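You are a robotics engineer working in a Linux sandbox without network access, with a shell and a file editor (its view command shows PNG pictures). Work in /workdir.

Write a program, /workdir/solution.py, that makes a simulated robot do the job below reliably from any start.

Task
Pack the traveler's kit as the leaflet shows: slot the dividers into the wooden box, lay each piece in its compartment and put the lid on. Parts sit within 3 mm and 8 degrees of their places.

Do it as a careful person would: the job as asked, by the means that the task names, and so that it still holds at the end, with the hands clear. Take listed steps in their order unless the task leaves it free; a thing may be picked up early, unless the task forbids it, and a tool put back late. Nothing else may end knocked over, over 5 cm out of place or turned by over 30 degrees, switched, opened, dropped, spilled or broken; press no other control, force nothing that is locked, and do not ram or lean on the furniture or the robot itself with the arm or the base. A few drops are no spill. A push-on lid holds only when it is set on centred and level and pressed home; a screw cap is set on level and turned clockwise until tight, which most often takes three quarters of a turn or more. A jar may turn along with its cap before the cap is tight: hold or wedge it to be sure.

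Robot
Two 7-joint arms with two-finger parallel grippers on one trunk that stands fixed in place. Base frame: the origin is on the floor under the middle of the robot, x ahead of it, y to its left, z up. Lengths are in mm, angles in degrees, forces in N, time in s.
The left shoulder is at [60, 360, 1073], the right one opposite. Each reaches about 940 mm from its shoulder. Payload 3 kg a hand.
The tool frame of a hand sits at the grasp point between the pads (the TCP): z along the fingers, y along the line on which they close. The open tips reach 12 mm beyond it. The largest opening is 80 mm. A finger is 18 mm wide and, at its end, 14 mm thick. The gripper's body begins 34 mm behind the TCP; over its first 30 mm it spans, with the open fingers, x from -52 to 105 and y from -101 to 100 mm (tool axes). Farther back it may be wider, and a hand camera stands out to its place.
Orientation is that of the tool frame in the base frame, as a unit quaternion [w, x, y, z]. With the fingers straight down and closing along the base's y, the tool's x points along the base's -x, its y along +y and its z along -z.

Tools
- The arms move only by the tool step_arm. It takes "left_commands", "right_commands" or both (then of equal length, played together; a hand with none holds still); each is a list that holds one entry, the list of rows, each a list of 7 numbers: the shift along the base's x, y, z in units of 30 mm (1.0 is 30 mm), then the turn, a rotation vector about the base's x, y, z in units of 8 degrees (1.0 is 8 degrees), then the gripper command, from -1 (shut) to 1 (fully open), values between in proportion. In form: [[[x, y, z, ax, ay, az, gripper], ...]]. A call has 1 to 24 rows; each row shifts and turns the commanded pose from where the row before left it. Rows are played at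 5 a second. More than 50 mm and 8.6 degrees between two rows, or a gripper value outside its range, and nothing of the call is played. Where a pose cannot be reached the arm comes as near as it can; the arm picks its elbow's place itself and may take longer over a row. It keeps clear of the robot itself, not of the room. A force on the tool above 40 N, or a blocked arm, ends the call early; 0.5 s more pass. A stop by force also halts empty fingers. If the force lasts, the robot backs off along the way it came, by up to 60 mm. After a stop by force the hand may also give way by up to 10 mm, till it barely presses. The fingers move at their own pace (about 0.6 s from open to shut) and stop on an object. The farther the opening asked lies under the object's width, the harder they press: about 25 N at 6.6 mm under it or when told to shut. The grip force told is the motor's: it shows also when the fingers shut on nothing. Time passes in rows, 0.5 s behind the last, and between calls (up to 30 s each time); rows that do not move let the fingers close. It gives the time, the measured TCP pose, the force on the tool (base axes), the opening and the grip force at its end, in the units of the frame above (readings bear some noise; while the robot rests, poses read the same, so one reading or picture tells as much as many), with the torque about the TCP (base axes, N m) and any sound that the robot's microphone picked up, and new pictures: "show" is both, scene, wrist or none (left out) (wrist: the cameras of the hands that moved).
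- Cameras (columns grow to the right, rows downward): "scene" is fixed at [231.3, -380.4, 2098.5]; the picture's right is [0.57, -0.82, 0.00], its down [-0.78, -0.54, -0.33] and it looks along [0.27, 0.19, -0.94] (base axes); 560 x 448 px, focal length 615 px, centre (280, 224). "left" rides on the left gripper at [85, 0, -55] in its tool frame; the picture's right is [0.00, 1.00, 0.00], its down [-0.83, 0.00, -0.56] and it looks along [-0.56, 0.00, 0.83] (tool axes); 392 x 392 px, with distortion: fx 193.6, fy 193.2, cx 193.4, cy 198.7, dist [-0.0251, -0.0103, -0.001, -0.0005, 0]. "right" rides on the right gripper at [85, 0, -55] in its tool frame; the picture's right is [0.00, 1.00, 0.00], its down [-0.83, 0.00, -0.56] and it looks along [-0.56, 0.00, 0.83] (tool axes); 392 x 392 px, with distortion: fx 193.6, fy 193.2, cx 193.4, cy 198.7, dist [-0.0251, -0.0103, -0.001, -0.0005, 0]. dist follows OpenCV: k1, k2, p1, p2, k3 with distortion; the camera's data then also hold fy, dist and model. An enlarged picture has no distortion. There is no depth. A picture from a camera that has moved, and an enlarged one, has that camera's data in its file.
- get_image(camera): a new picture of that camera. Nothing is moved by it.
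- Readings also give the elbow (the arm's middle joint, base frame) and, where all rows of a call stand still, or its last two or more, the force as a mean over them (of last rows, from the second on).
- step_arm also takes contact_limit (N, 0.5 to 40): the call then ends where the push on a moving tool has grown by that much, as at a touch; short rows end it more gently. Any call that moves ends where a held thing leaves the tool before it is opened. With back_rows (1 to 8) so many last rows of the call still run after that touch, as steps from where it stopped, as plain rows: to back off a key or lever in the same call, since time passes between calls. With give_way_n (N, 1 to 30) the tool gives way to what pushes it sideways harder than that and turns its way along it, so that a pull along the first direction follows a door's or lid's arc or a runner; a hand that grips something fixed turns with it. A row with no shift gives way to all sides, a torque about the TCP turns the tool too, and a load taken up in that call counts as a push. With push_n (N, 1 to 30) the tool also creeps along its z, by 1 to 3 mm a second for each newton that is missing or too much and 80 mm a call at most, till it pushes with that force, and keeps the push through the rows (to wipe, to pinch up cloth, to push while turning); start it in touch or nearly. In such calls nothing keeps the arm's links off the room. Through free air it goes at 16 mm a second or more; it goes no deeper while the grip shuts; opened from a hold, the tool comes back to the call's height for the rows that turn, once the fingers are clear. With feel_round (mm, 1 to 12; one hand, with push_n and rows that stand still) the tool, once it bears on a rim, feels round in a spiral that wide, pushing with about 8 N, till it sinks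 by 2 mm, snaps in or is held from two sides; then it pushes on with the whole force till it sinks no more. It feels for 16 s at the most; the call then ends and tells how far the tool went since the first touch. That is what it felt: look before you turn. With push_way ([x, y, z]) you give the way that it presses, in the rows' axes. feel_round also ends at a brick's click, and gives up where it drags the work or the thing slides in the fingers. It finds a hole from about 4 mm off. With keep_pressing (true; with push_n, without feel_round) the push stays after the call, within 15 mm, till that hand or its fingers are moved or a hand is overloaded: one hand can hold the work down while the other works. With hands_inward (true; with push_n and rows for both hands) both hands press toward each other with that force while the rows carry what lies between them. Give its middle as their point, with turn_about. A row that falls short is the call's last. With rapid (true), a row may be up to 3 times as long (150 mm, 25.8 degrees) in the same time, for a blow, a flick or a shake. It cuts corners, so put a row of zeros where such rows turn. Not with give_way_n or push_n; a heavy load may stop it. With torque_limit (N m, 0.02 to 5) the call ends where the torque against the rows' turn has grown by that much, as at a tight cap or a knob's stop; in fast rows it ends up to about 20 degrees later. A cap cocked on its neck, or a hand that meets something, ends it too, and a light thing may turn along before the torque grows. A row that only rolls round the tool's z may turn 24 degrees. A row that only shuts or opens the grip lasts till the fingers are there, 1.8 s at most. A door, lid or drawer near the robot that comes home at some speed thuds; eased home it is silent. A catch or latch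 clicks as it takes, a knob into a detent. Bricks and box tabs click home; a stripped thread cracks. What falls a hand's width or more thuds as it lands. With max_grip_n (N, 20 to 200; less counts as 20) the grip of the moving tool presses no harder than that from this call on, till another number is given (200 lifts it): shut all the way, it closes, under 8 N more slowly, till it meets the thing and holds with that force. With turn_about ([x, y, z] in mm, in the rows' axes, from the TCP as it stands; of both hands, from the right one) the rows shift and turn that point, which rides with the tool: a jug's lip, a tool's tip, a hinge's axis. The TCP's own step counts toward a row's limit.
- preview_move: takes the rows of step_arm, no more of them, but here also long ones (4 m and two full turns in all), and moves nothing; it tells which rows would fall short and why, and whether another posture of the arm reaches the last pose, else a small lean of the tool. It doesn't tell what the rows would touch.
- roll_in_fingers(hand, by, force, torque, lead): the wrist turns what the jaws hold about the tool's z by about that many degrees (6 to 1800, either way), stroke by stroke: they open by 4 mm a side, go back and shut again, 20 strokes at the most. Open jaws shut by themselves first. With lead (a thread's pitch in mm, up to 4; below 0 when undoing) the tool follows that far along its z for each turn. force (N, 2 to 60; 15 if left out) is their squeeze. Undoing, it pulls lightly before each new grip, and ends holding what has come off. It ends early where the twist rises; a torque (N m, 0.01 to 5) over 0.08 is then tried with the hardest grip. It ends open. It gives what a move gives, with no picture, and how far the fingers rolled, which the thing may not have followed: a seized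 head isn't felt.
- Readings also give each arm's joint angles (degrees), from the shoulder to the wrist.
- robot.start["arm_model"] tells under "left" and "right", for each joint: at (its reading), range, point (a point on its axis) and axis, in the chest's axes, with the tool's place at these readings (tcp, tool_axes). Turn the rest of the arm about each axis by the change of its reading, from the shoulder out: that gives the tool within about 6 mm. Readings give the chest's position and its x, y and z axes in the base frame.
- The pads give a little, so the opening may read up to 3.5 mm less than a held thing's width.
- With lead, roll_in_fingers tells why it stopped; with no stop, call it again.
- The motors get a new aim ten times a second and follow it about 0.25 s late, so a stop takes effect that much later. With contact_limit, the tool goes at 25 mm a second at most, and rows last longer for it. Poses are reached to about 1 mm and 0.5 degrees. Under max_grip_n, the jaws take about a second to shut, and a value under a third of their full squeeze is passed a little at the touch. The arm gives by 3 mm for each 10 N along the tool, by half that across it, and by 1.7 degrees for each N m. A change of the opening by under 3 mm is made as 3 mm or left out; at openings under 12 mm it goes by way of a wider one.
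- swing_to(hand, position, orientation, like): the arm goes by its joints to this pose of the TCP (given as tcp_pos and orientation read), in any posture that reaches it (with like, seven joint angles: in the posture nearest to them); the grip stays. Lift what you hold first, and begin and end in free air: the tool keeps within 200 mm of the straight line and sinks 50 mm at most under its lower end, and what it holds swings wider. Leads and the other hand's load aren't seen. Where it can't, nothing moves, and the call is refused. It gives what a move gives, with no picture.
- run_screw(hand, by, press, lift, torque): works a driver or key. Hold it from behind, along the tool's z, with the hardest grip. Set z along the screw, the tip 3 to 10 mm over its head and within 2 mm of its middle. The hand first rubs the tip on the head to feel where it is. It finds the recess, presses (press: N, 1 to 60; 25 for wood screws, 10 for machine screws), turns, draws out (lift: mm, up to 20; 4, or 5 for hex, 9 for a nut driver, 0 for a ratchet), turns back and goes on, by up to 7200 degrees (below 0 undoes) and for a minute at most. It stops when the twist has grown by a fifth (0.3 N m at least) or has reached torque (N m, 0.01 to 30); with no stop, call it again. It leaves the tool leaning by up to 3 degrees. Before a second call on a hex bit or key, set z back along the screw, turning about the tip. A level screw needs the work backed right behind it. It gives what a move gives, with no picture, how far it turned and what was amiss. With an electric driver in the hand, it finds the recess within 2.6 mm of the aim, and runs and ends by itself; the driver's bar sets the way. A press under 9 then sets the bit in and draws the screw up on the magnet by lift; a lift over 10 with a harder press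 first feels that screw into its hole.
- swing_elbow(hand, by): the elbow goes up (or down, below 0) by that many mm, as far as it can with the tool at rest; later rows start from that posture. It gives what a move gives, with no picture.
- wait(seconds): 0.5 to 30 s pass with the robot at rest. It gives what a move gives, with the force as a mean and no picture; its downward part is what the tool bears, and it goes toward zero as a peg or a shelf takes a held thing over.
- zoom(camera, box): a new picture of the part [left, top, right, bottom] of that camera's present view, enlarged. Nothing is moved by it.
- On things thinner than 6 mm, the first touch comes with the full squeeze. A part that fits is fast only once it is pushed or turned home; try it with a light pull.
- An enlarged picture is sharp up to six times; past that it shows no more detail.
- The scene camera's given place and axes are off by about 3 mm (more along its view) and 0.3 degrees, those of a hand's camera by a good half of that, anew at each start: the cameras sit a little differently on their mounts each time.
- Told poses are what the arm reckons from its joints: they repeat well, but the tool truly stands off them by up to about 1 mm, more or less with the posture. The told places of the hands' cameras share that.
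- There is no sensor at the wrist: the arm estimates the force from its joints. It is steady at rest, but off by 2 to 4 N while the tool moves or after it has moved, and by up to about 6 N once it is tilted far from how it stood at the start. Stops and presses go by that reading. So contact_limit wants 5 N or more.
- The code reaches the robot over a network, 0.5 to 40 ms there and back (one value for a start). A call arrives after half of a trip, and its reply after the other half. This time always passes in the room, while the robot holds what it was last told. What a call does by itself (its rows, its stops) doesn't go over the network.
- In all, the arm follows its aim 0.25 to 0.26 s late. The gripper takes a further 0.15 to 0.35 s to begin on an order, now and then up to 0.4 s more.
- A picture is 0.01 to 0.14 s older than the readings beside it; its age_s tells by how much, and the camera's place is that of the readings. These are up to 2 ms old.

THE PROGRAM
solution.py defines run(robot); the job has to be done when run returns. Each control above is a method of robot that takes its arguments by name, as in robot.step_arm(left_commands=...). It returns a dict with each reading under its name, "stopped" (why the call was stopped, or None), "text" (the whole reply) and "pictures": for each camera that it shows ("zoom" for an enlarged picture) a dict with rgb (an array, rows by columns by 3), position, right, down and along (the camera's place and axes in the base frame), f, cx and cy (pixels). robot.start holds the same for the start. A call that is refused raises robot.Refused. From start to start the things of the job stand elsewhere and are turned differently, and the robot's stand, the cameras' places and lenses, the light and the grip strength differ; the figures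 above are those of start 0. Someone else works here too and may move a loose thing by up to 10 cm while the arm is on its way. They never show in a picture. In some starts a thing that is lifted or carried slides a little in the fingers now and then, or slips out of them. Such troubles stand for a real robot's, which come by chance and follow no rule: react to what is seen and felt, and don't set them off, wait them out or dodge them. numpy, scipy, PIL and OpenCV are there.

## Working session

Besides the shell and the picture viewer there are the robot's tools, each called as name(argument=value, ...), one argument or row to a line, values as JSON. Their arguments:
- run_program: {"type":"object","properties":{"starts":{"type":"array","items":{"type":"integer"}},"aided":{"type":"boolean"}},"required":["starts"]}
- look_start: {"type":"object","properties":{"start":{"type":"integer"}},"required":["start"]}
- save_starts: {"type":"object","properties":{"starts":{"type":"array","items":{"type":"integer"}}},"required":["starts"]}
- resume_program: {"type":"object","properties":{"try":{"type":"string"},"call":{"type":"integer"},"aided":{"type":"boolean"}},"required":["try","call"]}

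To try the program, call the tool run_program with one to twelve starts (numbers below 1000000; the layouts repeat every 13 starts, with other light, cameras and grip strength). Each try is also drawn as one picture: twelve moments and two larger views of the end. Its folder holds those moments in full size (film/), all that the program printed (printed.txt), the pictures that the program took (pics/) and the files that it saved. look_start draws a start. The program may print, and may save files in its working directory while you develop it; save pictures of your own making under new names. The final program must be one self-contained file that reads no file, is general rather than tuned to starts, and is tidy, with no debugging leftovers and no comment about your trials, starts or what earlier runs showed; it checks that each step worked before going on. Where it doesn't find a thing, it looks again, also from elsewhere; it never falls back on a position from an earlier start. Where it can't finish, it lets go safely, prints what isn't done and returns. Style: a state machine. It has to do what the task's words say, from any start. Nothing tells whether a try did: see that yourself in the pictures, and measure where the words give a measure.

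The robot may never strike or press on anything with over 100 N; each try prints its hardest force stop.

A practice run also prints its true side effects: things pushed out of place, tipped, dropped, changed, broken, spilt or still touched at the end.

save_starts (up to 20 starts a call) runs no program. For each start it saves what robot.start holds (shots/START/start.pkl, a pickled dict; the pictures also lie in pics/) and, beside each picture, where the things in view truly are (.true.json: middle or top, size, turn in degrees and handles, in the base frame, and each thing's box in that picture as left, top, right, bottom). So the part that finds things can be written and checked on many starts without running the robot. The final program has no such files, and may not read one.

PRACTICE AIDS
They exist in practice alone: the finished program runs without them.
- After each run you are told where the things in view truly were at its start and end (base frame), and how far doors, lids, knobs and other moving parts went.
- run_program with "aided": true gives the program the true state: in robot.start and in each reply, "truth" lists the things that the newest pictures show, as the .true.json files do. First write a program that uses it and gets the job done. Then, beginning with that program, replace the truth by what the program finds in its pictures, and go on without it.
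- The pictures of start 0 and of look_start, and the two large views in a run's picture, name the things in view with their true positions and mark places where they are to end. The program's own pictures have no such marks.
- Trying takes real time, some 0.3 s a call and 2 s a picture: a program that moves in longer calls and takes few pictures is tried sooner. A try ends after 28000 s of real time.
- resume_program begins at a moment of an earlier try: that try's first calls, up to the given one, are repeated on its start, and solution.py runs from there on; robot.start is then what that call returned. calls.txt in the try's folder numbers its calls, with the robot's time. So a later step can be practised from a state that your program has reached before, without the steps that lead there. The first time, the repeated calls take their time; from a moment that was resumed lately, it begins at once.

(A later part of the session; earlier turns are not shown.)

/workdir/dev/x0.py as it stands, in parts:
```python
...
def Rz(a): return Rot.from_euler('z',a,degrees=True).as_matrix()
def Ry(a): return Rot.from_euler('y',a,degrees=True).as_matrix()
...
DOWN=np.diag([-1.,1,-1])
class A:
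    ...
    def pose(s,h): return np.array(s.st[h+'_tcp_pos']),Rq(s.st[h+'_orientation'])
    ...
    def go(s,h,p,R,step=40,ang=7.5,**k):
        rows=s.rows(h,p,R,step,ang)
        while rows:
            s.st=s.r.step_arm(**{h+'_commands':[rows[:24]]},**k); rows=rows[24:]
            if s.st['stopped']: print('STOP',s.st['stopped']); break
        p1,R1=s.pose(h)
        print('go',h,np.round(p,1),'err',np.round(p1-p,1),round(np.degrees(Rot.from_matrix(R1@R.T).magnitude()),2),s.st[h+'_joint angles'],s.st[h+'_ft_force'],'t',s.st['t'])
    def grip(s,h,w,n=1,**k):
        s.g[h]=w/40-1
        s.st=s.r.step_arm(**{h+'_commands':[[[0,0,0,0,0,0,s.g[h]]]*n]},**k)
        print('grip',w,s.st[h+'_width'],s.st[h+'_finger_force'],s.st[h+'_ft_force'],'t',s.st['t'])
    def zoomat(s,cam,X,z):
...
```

View /workdir/view/a.png

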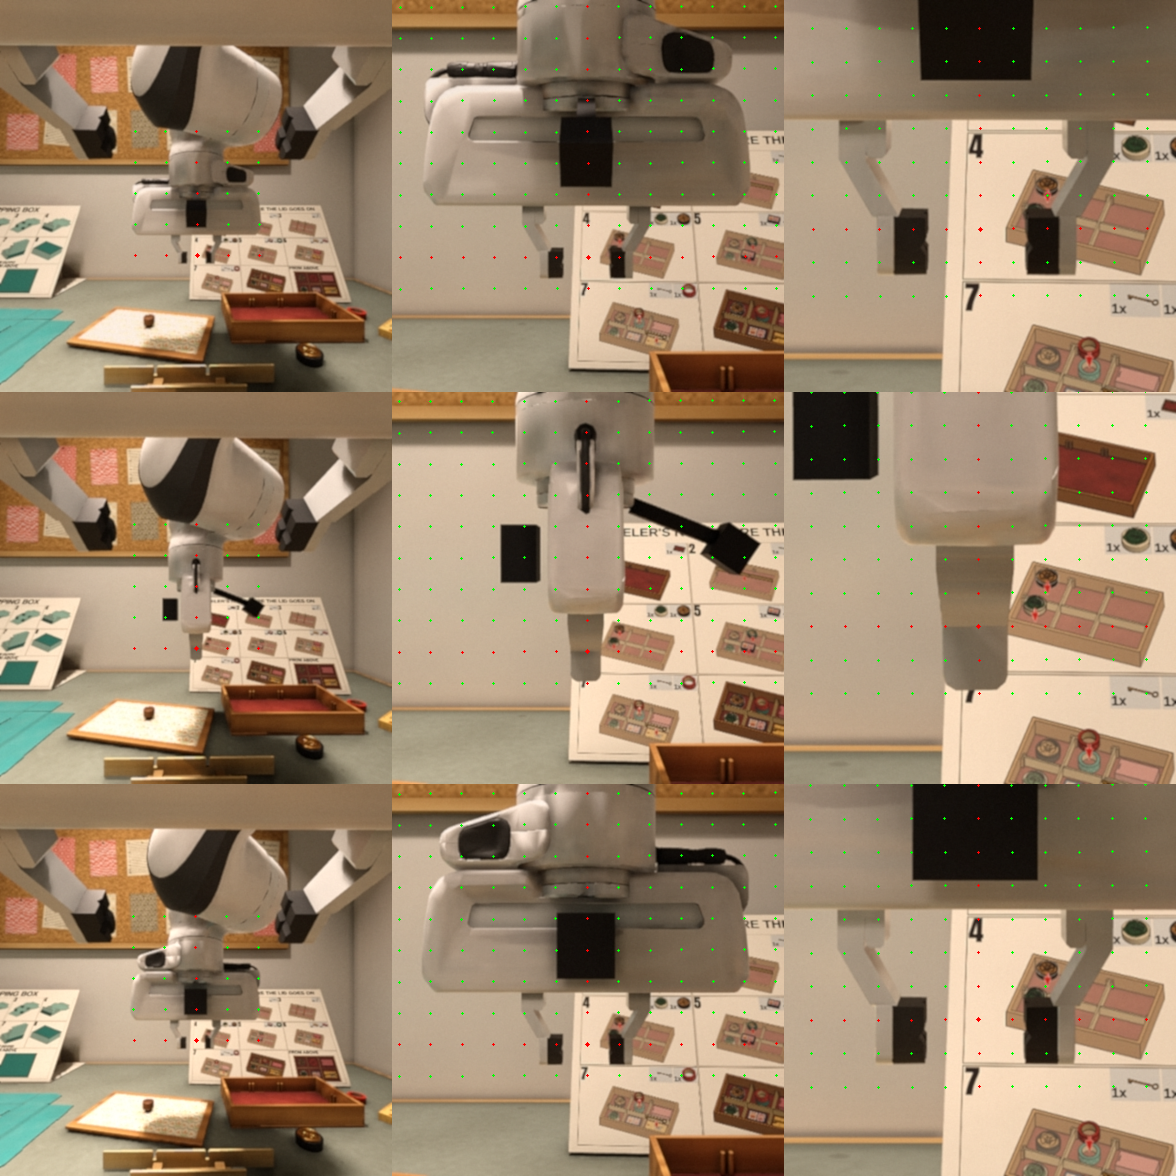

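```bash
cd /workdir
cat > dev/e4.py <<'E'
def run(robot):
    a=A(robot); out={}
    def shot(name,X,z,cam='right',of='right'):
        p=a.zoomat(cam,X,z)
        if p is not None: out.setdefault(name,[]).append(dict(p,tcp=a.pose(of)[0],R=a.pose(of)[1],w=a.st[of+'_width']))
    def err(h,P,R):
        p,Q=a.pose(h); return p-np.array(P),np.degrees(Rot.from_matrix(Q@R.T).as_rotvec())
    def step(h,rows,**k): a.st=robot.step_arm(**{h+'_commands':[[[float(x) for x in r[:6]]+[a.g[h]] for r in rows]]},**k)
    def show(tag,P,R):
        e,w=err('right',P,R); print(tag,np.round(e,2),np.round(w,2),a.st['t'])
    a.go('left',[400,400,1050],DOWN)
    for P,R in (([780,-139,850],Rz(90)@DOWN),([820,-100,830],Rz(45)@Ry(-15)@DOWN)):
        a.go('right',P,R); show('arrive',P,R)
        for i in range(2): step('right',[[0]*6]); show('zero',P,R)
        a.st=robot.wait(seconds=1); show('wait',P,R)
        for i in range(5):
            e,w=err('right',P,R); step('right',[[*(-e/30),*(-w/8)]]); show('corr',P,R)
        P=np.array(P,float)
        for i in range(6):
            step('right',[[0,0,-1/30,0,0,0]]*3); P[2]-=3; show('down3',P,R)
        for i in range(4):
            step('right',[[0.3/30,0,0,0,0,0]]); P[0]+=.3; show('x.3',P,R)
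        step('right',[[0,0,2/30,0,0,0]]*10); P[2]+=20; show('up20',P,R)
        step('right',[[0,0,-2/30,0,0,0]]*10,contact_limit=6); P[2]-=20; show('down20c',P,R)
    # manila: shallow grasp, small opening
    R=Rz(-58+90+90-180)@DOWN
    R=Rz(122)@DOWN
    a.grip('right',50)
    a.go('right',[781,-342,850],R)
    a.go('right',[781,-342,761],R,step=15)
    a.grip('right',0)
    a.grip('right',36)
    a.grip('right',0,max_grip_n=20)
    a.grip('right',35.6)
    a.grip('right',33)
    a.grip('right',36)
    a.grip('right',0)
    shot('man',[781,-342,755],3)
    a.go('right',[781,-342,790],R,step=10)
    shot('man',[781,-342,784],3)
    a.go('right',[781,-342,771],R,step=10)
    shot('man',[781,-342,765],3)
    a.grip('right',37); print(a.st['text'][-200:])
    shot('man',[781,-342,755],3)
    a.go('right',[781,-342,850],R)
    a.go('right',[600,-300,950],DOWN)
    # lid
    a.go('left',[700,132,900],DOWN)
    a.go('left',[786,132,850],DOWN)
    a.grip('left',50)
    a.go('left',[786,132,769],DOWN,step=15)
    a.grip('left',0)
    a.go('left',[786,132,850],DOWN,step=20)
    a.go('left',[750,60,1020],DOWN,step=20)
    a.st=robot.wait(seconds=0.5); print(a.st['left_tcp_pos'],a.st['left_ft_force'],a.st['left_wrist_torque'])
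    a.go('right',[580,-100,960],Ry(-56)@DOWN)
    shot('lid',[750,30,1000],2,'right','left')
    shot('lid',[690,-50,995],6,'right','left')
    shot('lid',[750,60,1010],6,'right','left')
    a.go('right',[580,-100,1035],Ry(-56)@DOWN)
    shot('lid',[750,30,1000],2,'right','left')
    shot('lid',[690,-50,995],6,'right','left')
    shot('lid',[750,60,1010],6,'right','left')
    pickle.dump(out,open('out.pkl','wb'))
E
cat dev/x0.py dev/e4.py > solution.py
```

```text
(no output)
```

run_program(
  starts=[2],
)

```text
start 2: the program ran to its end; ended at 94 s after 78 calls; force stops 0; side effects: kb lid is still touched; picture: runs/006_start2/film.png
truly, at the start (base frame, mm): keepsake box middle [824.0, -139.0, 760.0], turned -89.0 degrees; long divider middle [657.0, 49.0, 755.0], turned -89.0 degrees; short divider middle [589.0, 48.0, 755.0], turned -89.0 degrees; short divider middle [623.0, 49.0, 755.0], turned -89.0 degrees; bee seal tin middle [709.0, -136.0, 748.0], turned -69.0 degrees; tree seal tin middle [594.0, -492.0, 748.0], turned -32.0 degrees; teal washi tape middle [810.0, -453.0, 747.0], turned 35.0 degrees; postage stamp box middle [596.0, -247.0, 748.0], turned 171.0 degrees; pink ticket bundle middle [643.0, -368.0, 748.0], turned -115.0 degrees; manila tag bundle middle [781.0, -342.0, 747.0], turned -58.0 degrees; red washi tape middle [852.0, -318.0, 747.0], turned -6.0 degrees; little brass key middle [587.0, -153.0, 753.0], turned -98.0 degrees; keepsake box lid middle [786.0, 132.0, 756.0], turned -102.0 degrees; key rest middle [586.0, -152.0, 745.0], turned -98.0 degrees; divider rest middle [623.0, 49.0, 746.0], turned -89.0 degrees
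truly, at the end (base frame, mm): keepsake box middle [824.0, -139.0, 760.0], turned -89.0 degrees; long divider middle [657.0, 49.0, 755.0], turned -89.0 degrees; short divider middle [589.0, 48.0, 755.0], turned -89.0 degrees; short divider middle [623.0, 49.0, 755.0], turned -89.0 degrees; bee seal tin middle [709.0, -136.0, 748.0], turned -69.0 degrees; tree seal tin middle [594.0, -492.0, 748.0], turned -32.0 degrees; teal washi tape middle [810.0, -453.0, 747.0], turned 35.0 degrees; postage stamp box middle [596.0, -247.0, 748.0], turned 171.0 degrees; pink ticket bundle middle [643.0, -368.0, 748.0], turned -115.0 degrees; manila tag bundle middle [781.0, -341.0, 747.0], turned -58.0 degrees; red washi tape middle [852.0, -318.0, 747.0], turned -6.0 degrees; little brass key middle [587.0, -153.0, 753.0], turned -98.0 degrees; keepsake box lid middle [750.0, 60.0, 1008.0], turned -102.0 degrees; key rest middle [586.0, -152.0, 745.0], turned -98.0 degrees; divider rest middle [623.0, 49.0, 746.0], turned -89.0 degrees; teal box inner wall middle [735.0, 327.0, 741.0], turned to -0.0 degrees (shut 90.0, open 0.0)
truly, parts that move: teal box left front ear turns from 90 (shut) to 0 (open) degrees: -0 at the start, -0 to -0 on the way, -0 at the end; teal box left side turns from 90 (shut) to 0 (open) degrees: 0 at the start, 0 to 0 on the way, 0 at the end; teal box inner wall turns from 90 (shut) to 0 (open) degrees: -0 at the start, -0 to -0 on the way, -0 at the end; teal box wall top turns from 90 (shut) to 0 (open) degrees: -0 at the start, -0 to -0 on the way, -0 at the end
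02  0.05] 44.0
x.3 [-0.6  0.1  0.7] [-0.13  0.02  0.05] 44.7
x.3 [-0.3  0.2  0.6] [-0.13  0.02  0.05] 45.4
x.3 [-0.7  0.1  0.4] [-0.13  0.02  0.05] 46.1
up20 [-0.1  0.3  0.1] [-0.13  0.02  0.05] 48.6
down20c [0.1 0.3 0.4] [-0.13  0.02  0.05] 51.1
grip 50 50.0 0.0 [-1.0, 0.4, 1.2] t 52.2
go right [ 781 -342  850] err [-0.5  0.5 -0.7] 0.41 [-12.8, 47.2, 18.2, 83.5, -16.4, 51.9, -111.9] [-1.1, 1.4, 0.7] t 55.0
go right [ 781 -342  761] err [0.4 0.1 1. ] 0.3 [-11.0, 56.6, 15.8, 80.3, -18.7, 45.4, -110.6] [0.3, 0.5, 2.3] t 56.7
grip 0 33.8 34.5 [0.6, 1.0, 1.2] t 58.3
grip 36 35.9 0.0 [2.1, 0.5, 1.7] t 59.6
grip 0 34.1 20.6 [2.2, 0.6, 1.6] t 61.2
grip 35.6 35.0 0.0 [1.7, 0.4, 1.5] t 62.8
grip 33 34.1 19.2 [1.7, 0.2, 1.4] t 64.0
grip 36 36.1 0.1 [1.6, 0.2, 1.9] t 65.4
grip 0 34.4 20.9 [1.8, 1.0, 1.8] t 66.7
go right [ 781 -342  790] err [-0.3 -0.5  0.1] 0.22 [-11.6, 53.3, 16.5, 81.8, -18.2, 47.5, -110.7] [-0.4, 0.0, 0.4] t 67.8
go right [ 781 -342  771] err [0.2 0.7 0.2] 0.39 [-11.2, 55.6, 16.2, 80.7, -18.7, 46.3, -111.0] [0.6, 1.1, 0.4] t 68.7
grip 37 37.3 0.1 [0.3, 0.6, 0.8] t 70.0
right_elbow: [363.9, -397.2, 1186.2]
right joints allow a turn about the tool's z of: [260.0, -110.0]
chest position: [0.0, 0.1, 1073.0]
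chest axes: [[1.0, 0.0, 0.0], [0.0, 1.0, 0.0], [0.0, 0.0, 1.0]]
go right [ 781 -342  850] err [-0.1 -0.1  0.4] 0.44 [-12.9, 47.1, 18.2, 83.6, -16.8, 51.7, -111.5] [0.7, 0.6, 2.2] t 71.0
go right [ 600 -300  950] err [ 0.9  0.5 -0.7] 0.51 [2.6, 8.6, 3.8, 127.1, -0.5, 44.3, 7.3] [0.0, -0.4, 0.5] t 74.9
go left [700 132 900] err [-0.1  0.2  1.2] 0.26 [25.2, 33.9, -6.5, 96.0, 4.6, 50.6, 16.8] [-1.9, 1.2, -0.8] t 77.7
go left [786 132 850] err [-0.1  0.5 -0.8] 0.23 [21.1, 54.4, -5.6, 68.0, 5.4, 58.1, 14.9] [-1.2, 0.1, -1.2] t 78.8
grip 50 50.0 0.0 [-0.9, 0.7, -1.5] t 79.9
go left [786 132 769] err [ 1.1 -0.3  0. ] 0.23 [20.8, 63.0, -5.1, 64.6, 5.5, 52.7, 15.1] [-0.6, 0.7, -0.1] t 81.6
grip 0 21.1 34.8 [-0.8, 0.6, -0.6] t 83.4
go left [786 132 850] err [-1.   0.1 -0.1] 0.26 [21.1, 54.0, -5.4, 68.5, 5.0, 57.9, 15.3] [-0.5, 0.0, -2.0] t 84.9
go left [ 750   60 1020] err [-0.3  0.2  0.5] 0.23 [27.8, 42.0, -6.8, 64.0, 4.5, 74.3, 21.6] [0.0, 0.9, -2.2] t 87.4
[750.3, 59.5, 1020.0] [0.0, 1.7, -1.4] [-0.13, 0.13, 0.17]
go right [ 580 -100  960] err [-0.2  0.1 -0.5] 0.13 [113.2, 65.7, -74.8, 128.5, 123.8, 11.2, -49.6] [-0.4, 0.2, 4.1] t 92.9
go right [ 580 -100 1035] err [ 0.3  0.  -0.3] 0.17 [116.5, 51.0, -80.1, 130.8, 102.8, 4.4, -41.5] [-2.7, 2.1, 2.2] t 94.0
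```

```bash
cd /workdir; R=$(ls -d runs/* | tail -1); cut -c1-150 $R/printed.txt | grep -v "^go " | head -75; cp $R/out.pkl dev/d4.pkl; python3 -c "
import pickle,cv2,numpy as np
o=pickle.load(open('dev/d4.pkl','rb'))
print({k:len(v) for k,v in o.items()})
f=lambda p:p['rgb'][::-1,::-1,::-1]
L=[f(p) for p in o['lid']+o['man']]
while len(L)%5: L.append(L[0]*0)
cv2.imwrite('view/a.png',cv2.resize(np.vstack([np.hstack(L[i:i+5]) for i in range(0,len(L),5)]),None,fx=.9,fy=.9))
"
```

```text
arrive [-0.7 -0.1 -0.3] [-0.08  0.24 -0.16] 6.3
zero [-0.7 -0.1 -0.2] [-0.08  0.24 -0.16] 7.1
zero [-0.7 -0.1 -0.2] [-0.08  0.24 -0.16] 7.8
wait [-0.7 -0.1 -0.2] [-0.08  0.24 -0.16] 9.3
corr [ 0.   0.6 -0.3] [ 0.24 -0.08  0.32] 10.8
corr [ 0.5 -0.2 -0.5] [-0.24 -0.41 -0.16] 11.5
corr [ 0.1 -0.3  0. ] [-0.08  0.24 -0.16] 12.2
corr [-0.2 -0.4  0.2] [ 0.16 -0.    0.32] 12.9
corr [-0.3 -0.1  0.4] [ 0.08  0.08 -0.32] 13.6
down3 [-0.5 -0.1 -0.2] [ 0.08  0.08 -0.32] 14.7
down3 [-0.3  0.1  0.4] [ 0.08  0.08 -0.32] 15.8
down3 [-0.3  0.  -0.4] [ 0.08  0.08 -0.32] 16.9
down3 [-0.3  0.1  0.5] [ 0.08  0.08 -0.32] 18.1
down3 [-0.3 -0.1  0. ] [ 0.08  0.08 -0.32] 19.2
down3 [-0.3  0.   0.6] [ 0.08  0.08 -0.32] 20.3
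x.3 [-0.7  0.   0.6] [ 0.08  0.08 -0.32] 21.0
x.3 [0.1 0.9 0.6] [ 0.08  0.08 -0.32] 21.7
x.3 [-0.3  0.9  0.4] [ 0.08  0.08 -0.32] 22.4
x.3 [-0.6  0.9  0.5] [ 0.08  0.08 -0.32] 23.1
up20 [-0.2  0.7  0.8] [ 0.08  0.08 -0.32] 25.6
down20c [0.1 0.6 0.3] [ 0.08  0.08 -0.32] 28.1
arrive [-0.5 -0.1 -0.3] [-0.12  0.02 -0.05] 30.1
zero [-0.7  0.2 -0.2] [-0.13  0.02  0.05] 30.8
zero [-0.6  0.2 -0.2] [-0.13  0.02  0.05] 31.5
wait [-0.6  0.2 -0.2] [-0.13  0.02  0.05] 33.0
corr [ 0.  -0.6 -0.1] [-0.13  0.02  0.05] 33.7
corr [0.  0.3 0.6] [-0.13  0.02  0.05] 34.4
corr [ 0.  -0.1 -0.8] [-0.13  0.02  0.05] 35.1
corr [ 0.1 -0.2  0.5] [0.49 0.03 0.  ] 35.9
corr [0.1 0.  0.5] [-0.13  0.02  0.05] 36.6
down3 [-0.1 -0.1 -0.2] [-0.13  0.02  0.05] 37.7
down3 [-0.1  0.2  0.2] [-0.13  0.02  0.05] 38.8
down3 [0.  0.  0.2] [-0.13  0.02  0.05] 39.9
down3 [ 0.  -0.1  0.5] [-0.13  0.02  0.05] 41.0
down3 [-0.2  0.  -0.1] [-0.13  0.02  0.05] 42.1
down3 [0.  0.1 0.6] [-0.13  0.02  0.05] 43.2
x.3 [-0.3  0.1  0.7] [-0.13  0.02  0.05] 44.0
x.3 [-0.6  0.1  0.7] [-0.13  0.02  0.05] 44.7
x.3 [-0.3  0.2  0.6] [-0.13  0.02  0.05] 45.4
x.3 [-0.7  0.1  0.4] [-0.13  0.02  0.05] 46.1
up20 [-0.1  0.3  0.1] [-0.13  0.02  0.05] 48.6
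down20c [0.1 0.3 0.4] [-0.13  0.02  0.05] 51.1
grip 50 50.0 0.0 [-1.0, 0.4, 1.2] t 52.2
grip 0 33.8 34.5 [0.6, 1.0, 1.2] t 58.3
grip 36 35.9 0.0 [2.1, 0.5, 1.7] t 59.6
grip 0 34.1 20.6 [2.2, 0.6, 1.6] t 61.2
grip 35.6 35.0 0.0 [1.7, 0.4, 1.5] t 62.8
grip 33 34.1 19.2 [1.7, 0.2, 1.4] t 64.0
grip 36 36.1 0.1 [1.6, 0.2, 1.9] t 65.4
grip 0 34.4 20.9 [1.8, 1.0, 1.8] t 66.7
grip 37 37.3 0.1 [0.3, 0.6, 0.8] t 70.0
right_elbow: [363.9, -397.2, 1186.2]
right joints allow a turn about the tool's z of: [260.0, -110.0]
chest position: [0.0, 0.1, 1073.0]
chest axes: [[1.0, 0.0, 0.0], [0.0, 1.0, 0.0], [0.0, 0.0, 1.0]]
grip 50 50.0 0.0 [-0.9, 0.7, -1.5] t 79.9
grip 0 21.1 34.8 [-0.8, 0.6, -0.6] t 83.4
[750.3, 59.5, 1020.0] [0.0, 1.7, -1.4] [-0.13, 0.13, 0.17]
{'man': 4, 'lid': 6}
```

View /workdir/view/a.png

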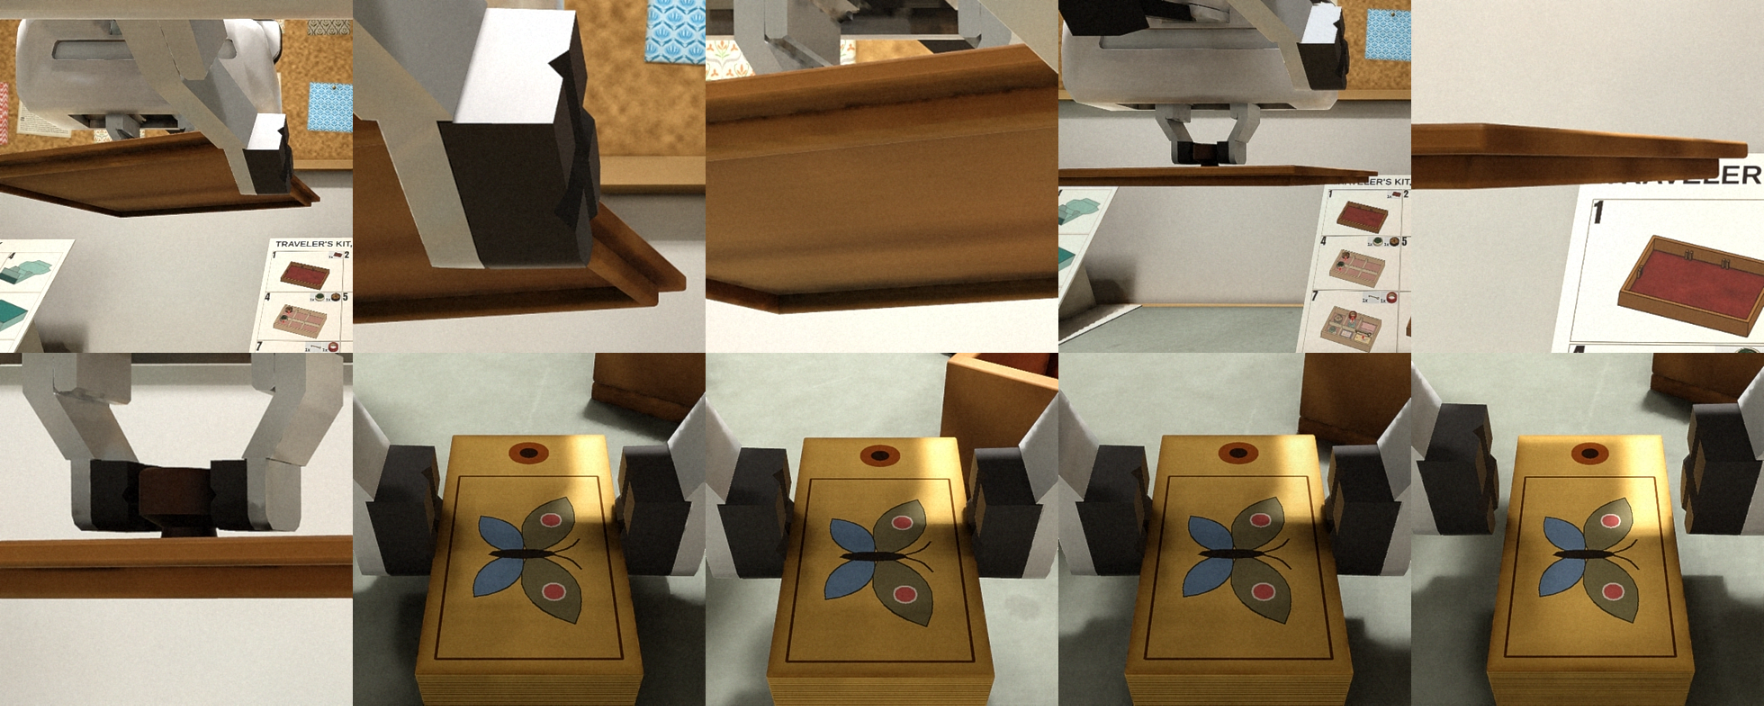

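```bash
cd /workdir; cat > dev/e5.py <<'E'
def run(robot):
    a=A(robot)
    def step(h,rows,**k): a.st=robot.step_arm(**{h+'_commands':[[[float(x) for x in r[:6]]+[a.g[h]] for r in rows]]},**k)
    log=[]
    for P,R in (([780,-139,850],Rz(90)@DOWN),([720,-60,830],Rz(20)@DOWN)):
        a.go('right',P,R)
        cmd=np.zeros(6)
        for ax,s,n in ((0,.2,16),(0,-.2,10),(1,.2,16),(2,.2,16),(5,.1,16),(5,-.1,10),(3,.1,12)):
            for i in range(n):
                d=np.zeros(6); d[ax]=s; cmd+=d
                step('right',[d/[30,30,30,8,8,8]])
                p,Q=a.pose('right')
                log.append([*cmd,*(p-P),*np.degrees(Rot.from_matrix(Q@R.T).as_rotvec()),*a.st['right_joint angles']])
    np.save('log.npy',np.array(log))
E
cat dev/x0.py dev/e5.py > solution.py
```

```text
(no output)
```

run_program(
  starts=[3],
)

```text
start 3: the program ran to its end; ended at 142 s after 194 calls; force stops 0; side effects: none; picture: runs/007_start3/film.png
truly, at the start (base frame, mm): keepsake box middle [775.0, -130.0, 760.0], turned -90.0 degrees; long divider middle [667.0, 100.0, 755.0], turned -83.0 degrees; short divider middle [600.0, 92.0, 755.0], turned -83.0 degrees; short divider middle [634.0, 96.0, 755.0], turned -83.0 degrees; bee seal tin middle [902.0, -206.0, 748.0], turned -170.0 degrees; tree seal tin middle [643.0, -263.0, 748.0], turned -152.0 degrees; teal washi tape middle [916.0, -462.0, 747.0], turned -75.0 degrees; postage stamp box middle [790.0, -375.0, 748.0], turned -126.0 degrees; pink ticket bundle middle [647.0, -409.0, 748.0], turned -55.0 degrees; manila tag bundle middle [857.0, -303.0, 747.0], turned 94.0 degrees; red washi tape middle [778.0, -442.0, 747.0], turned 156.0 degrees; little brass key middle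 [605.0, -123.0, 753.0], turned -56.0 degrees; keepsake box lid middle [799.0, 139.0, 756.0], turned -89.0 degrees; divider rest middle [634.0, 96.0, 746.0], turned -83.0 degrees; key rest middle [604.0, -123.0, 745.0], turned -56.0 degrees
truly, at the end (base frame, mm): keepsake box middle [775.0, -130.0, 760.0], turned -90.0 degrees; long divider middle [667.0, 100.0, 755.0], turned -83.0 degrees; short divider middle [600.0, 92.0, 755.0], turned -83.0 degrees; short divider middle [634.0, 96.0, 755.0], turned -83.0 degrees; bee seal tin middle [902.0, -206.0, 748.0], turned -170.0 degrees; tree seal tin middle [643.0, -263.0, 748.0], turned -152.0 degrees; teal washi tape middle [916.0, -462.0, 747.0], turned -75.0 degrees; postage stamp box middle [790.0, -375.0, 748.0], turned -126.0 degrees; pink ticket bundle middle [647.0, -409.0, 748.0], turned -55.0 degrees; manila tag bundle middle [857.0, -303.0, 747.0], turned 94.0 degrees; red washi tape middle [778.0, -442.0, 747.0], turned 156.0 degrees; little brass key middle [605.0, -123.0, 753.0], turned -56.0 degrees; keepsake box lid middle [799.0, 139.0, 756.0], turned -89.0 degrees; key rest middle [604.0, -123.0, 745.0], turned -56.0 degrees; divider rest middle [634.0, 96.0, 746.0], turned -83.0 degrees; leaflet middle [1042.0, -114.0, 873.0], turned -90.0 degrees
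go right [ 780 -139  850] err [0.4 0.3 0.8] 0.16 [8.6, 52.8, 12.3, 71.5, -11.8, 56.8, -67.4] [-1.1, -0.5, -1.4] t 3.9
go right [720 -60 830] err [ 0.1 -0.8 -0.2] 0.4 [23.7, 48.1, 0.9, 82.2, -0.7, 49.6, 5.0] [-1.1, -0.3, 0.1] t 74.8
```

```bash
cd /workdir; R=$(ls -d runs/* | tail -1); python3 -c "
import numpy as np
np.set_printoptions(suppress=True,linewidth=200,precision=2)
L=np.load('$R/log.npy')
prev=None
for i,r in enumerate(L):
    if prev is None or np.abs(r[6:9]-prev[6:9]).max()>.25 or np.abs(r[9:12]-prev[9:12]).max()>.15: print(i,r[[0,1,2,3,5]],r[6:9],r[9:12],r[12:])
    prev=r
"
```

```text
0 [0.2 0.  0.  0.  0. ] [0.3 0.3 0.6] [-0.   -0.16  0.  ] [  8.6  52.8  12.3  71.5 -11.8  56.8 -67.4]
2 [0.6 0.  0.  0.  0. ] [1.4 0.5 1. ] [-0.   -0.16  0.  ] [  8.7  53.1  12.3  71.  -11.8  56.9 -67.4]
3 [0.8 0.  0.  0.  0. ] [1.4 0.3 0.7] [-0.   -0.16  0.  ] [  8.6  53.1  12.3  71.  -11.8  57.  -67.4]
8 [1.8 0.  0.  0.  0. ] [ 2.5  0.6 -0.4] [-0.   -0.16  0.  ] [  8.7  53.4  12.3  70.6 -11.8  57.1 -67.5]
9 [2. 0. 0. 0. 0.] [2.5 0.5 0. ] [-0.   -0.16  0.  ] [  8.7  53.4  12.3  70.6 -11.8  57.1 -67.5]
13 [2.8 0.  0.  0.  0. ] [3.5 0.7 0.2] [-0.   -0.16  0.  ] [  8.7  53.6  12.3  70.1 -11.8  57.3 -67.5]
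21 [2. 0. 0. 0. 0.] [2.7 0.2 0. ] [-0.   -0.16  0.  ] [  8.7  53.4  12.3  70.5 -11.8  57.1 -67.5]
26 [1.2 0.2 0.  0.  0. ] [1.8 1.4 0.1] [-0.   -0.16  0.  ] [  8.7  53.3  12.3  70.8 -11.9  57.  -67.4]
33 [1.2 1.6 0.  0.  0. ] [1.6 2.7 0.2] [-0.   -0.16  0.  ] [  8.8  53.3  12.3  70.6 -11.9  57.1 -67.3]
39 [1.2 2.8 0.  0.  0. ] [ 2.1  3.5 -0.1] [-0.   -0.16  0.  ] [  8.9  53.6  12.3  70.3 -11.9  57.3 -67.3]
44 [1.2 3.2 0.6 0.  0. ] [1.5 3.8 1.4] [-0.   -0.16  0.  ] [  8.9  53.3  12.3  70.6 -11.9  57.2 -67.2]
49 [1.2 3.2 1.6 0.  0. ] [1.3 4.  2.5] [-0.   -0.16  0.  ] [  8.9  53.2  12.4  70.5 -11.8  57.3 -67.2]
55 [1.2 3.2 2.8 0.  0. ] [1.3 4.  3.4] [-0.   -0.16  0.  ] [  8.9  53.1  12.4  70.5 -11.8  57.4 -67.2]
61 [1.2 3.2 3.2 0.  0.4] [1.4 3.9 3.4] [-0.   -0.16  0.49] [  8.9  53.1  12.5  70.5 -11.9  57.4 -67.7]
66 [1.2 3.2 3.2 0.  0.9] [1.4 4.  3.4] [-0.   -0.16  0.97] [  8.8  53.1  12.5  70.5 -12.   57.4 -68.1]
71 [1.2 3.2 3.2 0.  1.4] [1.4 4.  3.4] [-0.   -0.16  1.62] [  8.8  53.2  12.6  70.5 -12.1  57.4 -68.6]
72 [1.2 3.2 3.2 0.  1.5] [1.3 4.  3.3] [-0.   -0.16  1.46] [  8.8  53.2  12.6  70.5 -12.1  57.4 -68.6]
77 [1.2 3.2 3.2 0.  1.2] [1.3 4.1 3.3] [-0.   -0.16  0.97] [  8.8  53.2  12.5  70.5 -12.   57.4 -68.1]
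82 [1.2 3.2 3.2 0.  0.7] [1.3 4.1 3.4] [-0.   -0.16  0.49] [  8.9  53.1  12.5  70.5 -11.9  57.4 -67.6]
86 [1.2 3.2 3.2 0.3 0.6] [1.3 3.7 3.2] [0.32 0.32 0.49] [  8.7  53.4  12.7  70.1 -11.6  57.9 -68. ]
87 [1.2 3.2 3.2 0.4 0.6] [1.5 4.  3.4] [0.24 0.24 0.49] [  8.7  53.4  12.7  70.1 -11.6  57.9 -68. ]
89 [1.2 3.2 3.2 0.6 0.6] [1.5 3.6 3.7] [ 0.73 -0.08  0.49] [  8.4  53.1  12.8  70.8 -11.5  57.1 -68.1]
95 [1.2 3.2 3.2 1.2 0.6] [1.5 3.7 3.6] [ 1.05 -0.08  0.65] [  8.2  53.   13.1  70.9 -11.2  56.9 -68.3]
96 [0.2 0.  0.  0.  0. ] [ 0.2 -0.8 -0.3] [ 0.23  0.04 -0.08] [23.6 48.2  1.  82.2 -0.7 49.6  4.8]
100 [1. 0. 0. 0. 0.] [ 0.6  0.3 -0.3] [ 0.23  0.04 -0.08] [23.7 48.4  1.  81.8 -0.7 49.7  4.8]
101 [1.2 0.  0.  0.  0. ] [ 1.4 -0.5 -0.4] [ 0.23  0.04 -0.08] [23.6 48.4  1.  81.7 -0.7 49.8  4.8]
107 [2.4 0.  0.  0.  0. ] [ 2.9 -0.2 -0.4] [ 0.23  0.04 -0.08] [23.6 48.7  1.  81.2 -0.7 50.   4.7]
117 [2. 0. 0. 0. 0.] [ 1.8 -0.3 -0.8] [ 0.23  0.04 -0.08] [23.6 48.5  1.  81.6 -0.7 49.8  4.7]
121 [1.2 0.  0.  0.  0. ] [ 1.1  0.1 -0.6] [ 0.23  0.04 -0.08] [23.6 48.4  1.  81.7 -0.7 49.8  4.8]
128 [1.2 1.4 0.  0.  0. ] [ 1.1  1.5 -0.6] [ 0.23  0.04 -0.08] [23.7 48.5  1.  81.6 -0.7 49.8  4.9]
135 [1.2 2.8 0.  0.  0. ] [ 0.6  2.6 -0.6] [ 0.23  0.04 -0.08] [23.8 48.6  1.  81.5 -0.7 49.9  5. ]
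141 [1.2 3.2 0.8 0.  0. ] [0.9 2.6 0.6] [ 0.23  0.04 -0.08] [23.8 48.4  1.  81.5 -0.7 50.   5. ]
146 [1.2 3.2 1.8 0.  0. ] [0.9 2.7 1.7] [ 0.23  0.04 -0.08] [23.8 48.3  1.  81.5 -0.7 50.   5. ]
151 [1.2 3.2 2.8 0.  0. ] [0.7 2.5 2.6] [ 0.23  0.04 -0.08] [23.8 48.2  1.  81.6 -0.7 50.1  5. ]
156 [1.2 3.2 3.2 0.  0.3] [0.6 2.5 2.4] [0.23 0.04 0.39] [23.7 48.3  1.1 81.6 -0.8 50.1  4.6]
161 [1.2 3.2 3.2 0.  0.8] [0.6 2.5 2.5] [ 0.25 -0.07  0.87] [23.7 48.3  1.2 81.5 -0.9 50.1  4.1]
166 [1.2 3.2 3.2 0.  1.3] [0.6 2.5 2.4] [ 0.25 -0.07  1.43] [23.6 48.3  1.3 81.5 -1.  50.1  3.6]
175 [1.2 3.2 3.2 0.  1. ] [0.6 2.6 2.4] [ 0.25 -0.07  0.87] [23.7 48.3  1.2 81.5 -0.9 50.1  4.1]
180 [1.2 3.2 3.2 0.1 0.6] [0.6 2.6 2.4] [ 0.25 -0.07  0.39] [23.7 48.3  1.1 81.5 -0.8 50.1  4.6]
184 [1.2 3.2 3.2 0.5 0.6] [0.4 2.5 2.4] [ 0.53 -0.37  0.39] [23.6 48.   1.2 82.2 -0.7 49.4  4.4]
187 [1.2 3.2 3.2 0.8 0.6] [0.7 2.5 2.5] [0.9  0.16 0.39] [23.3 48.2  1.5 81.8 -0.3 49.7  4.1]
190 [1.2 3.2 3.2 1.1 0.6] [0.6 2.2 2.6] [ 1.21 -0.25  0.39] [23.1 47.9  1.6 82.4 -0.2 49.   3.9]
```

```bash
cd /workdir
cat > dev/e6.py <<'E'
def run(robot):
    a=A(robot); out={}
    T={}
    for t in robot.start['truth'] if isinstance(robot.start['truth'],list) else robot.start['truth']['things']: T[t['name']+(str(round(t['centre'][0])) if 'short' in t['name'] else '')]=t
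    def keep(name,r,h):
        out.setdefault(name,[]).append(dict(r['pictures']['zoom'],tcp=a.pose(h)[0],R=a.pose(h)[1],w=a.st[h+'_width'],truth=r.get('truth')))
    def box(name,b,h='right'): keep(name,robot.zoom(camera=h,box=b),h)
    def shot(name,X,z,h='right'):
        c=robot.start['pictures'][h]; p,R=a.pose(h); C=p+R@[85,0,-55]; M=np.array([[0,1,0],[-.8264,0,-.5632],[-.5632,0,.8264]])@R.T
        v=M@(np.array(X)-C); u=c['f']*v[:2]/v[2]+[c['cx'],c['cy']]; s=int(392/z)
        u=np.clip(np.round(u-s/2),0,392-s).astype(int).tolist()
        box(name,u+[u[0]+s,u[1]+s],h)
    a.go('left',[430,430,1050],DOWN)
    box('lfing',[70,200,322,392],'left')
    for az in (38,18,-2):
        d=np.array([np.cos(np.radians(az)),np.sin(np.radians(az))])
        a.go('right',[*(np.array([60,-360])+645*d),1085],Rz(az)@DOWN)
        box('survey',[78,0,308,230])
        for t in out['survey'][-1]['truth'] or []:
            if 'short' not in t['name']: T[t['name']]=t
    a.go('right',[650,-300,900],DOWN)
    a.grip('right',30)
    shot('fing',a.pose('right')[0],3.5)
    a.grip('right',80)
    B=np.array(T['keepsake box']['centre'])
    for yaw in (0,90,180,-80):
        a.go('right',[B[0]-30+40*np.cos(np.radians(yaw))*0,B[1],900],Rz(yaw/2)@DOWN)
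        a.go('right',[min(B[0],800),B[1],890],Rz(yaw)@DOWN)
        shot('box',B,1.25)
    a.go('right',[700,-200,900],DOWN)
    for n,t in T.items():
        if n in('keepsake box','leaflet','key rest','divider rest') or 'teal box' in n or 'short' in n: continue
        X=np.array(t['centre']); P=X.copy(); P[2]=815; P[1]=max(P[1],-400); yaw=0
        if 'long' in n: yaw=t['yaw']+180-0; P[:2]+=27*np.array([np.cos(np.radians(t['yaw'])),np.sin(np.radians(t['yaw']))])
        if 'key'==n[-3:]: yaw=(t['yaw']+180)
        if 'lid' in n: P[2]=850
        r=P[:2]-[60,-360]; P[:2]=np.array([60,-360])+r*min(1,790/np.linalg.norm(r))
        a.go('right',P,Rz(yaw)@DOWN)
        shot(n,X,1.2 if 'lid' in n or 'long' in n else 2.6)
    pickle.dump(out,open('out.pkl','wb'))
E
cat dev/x0.py dev/e6.py > solution.py
```

```text
(no output)
```

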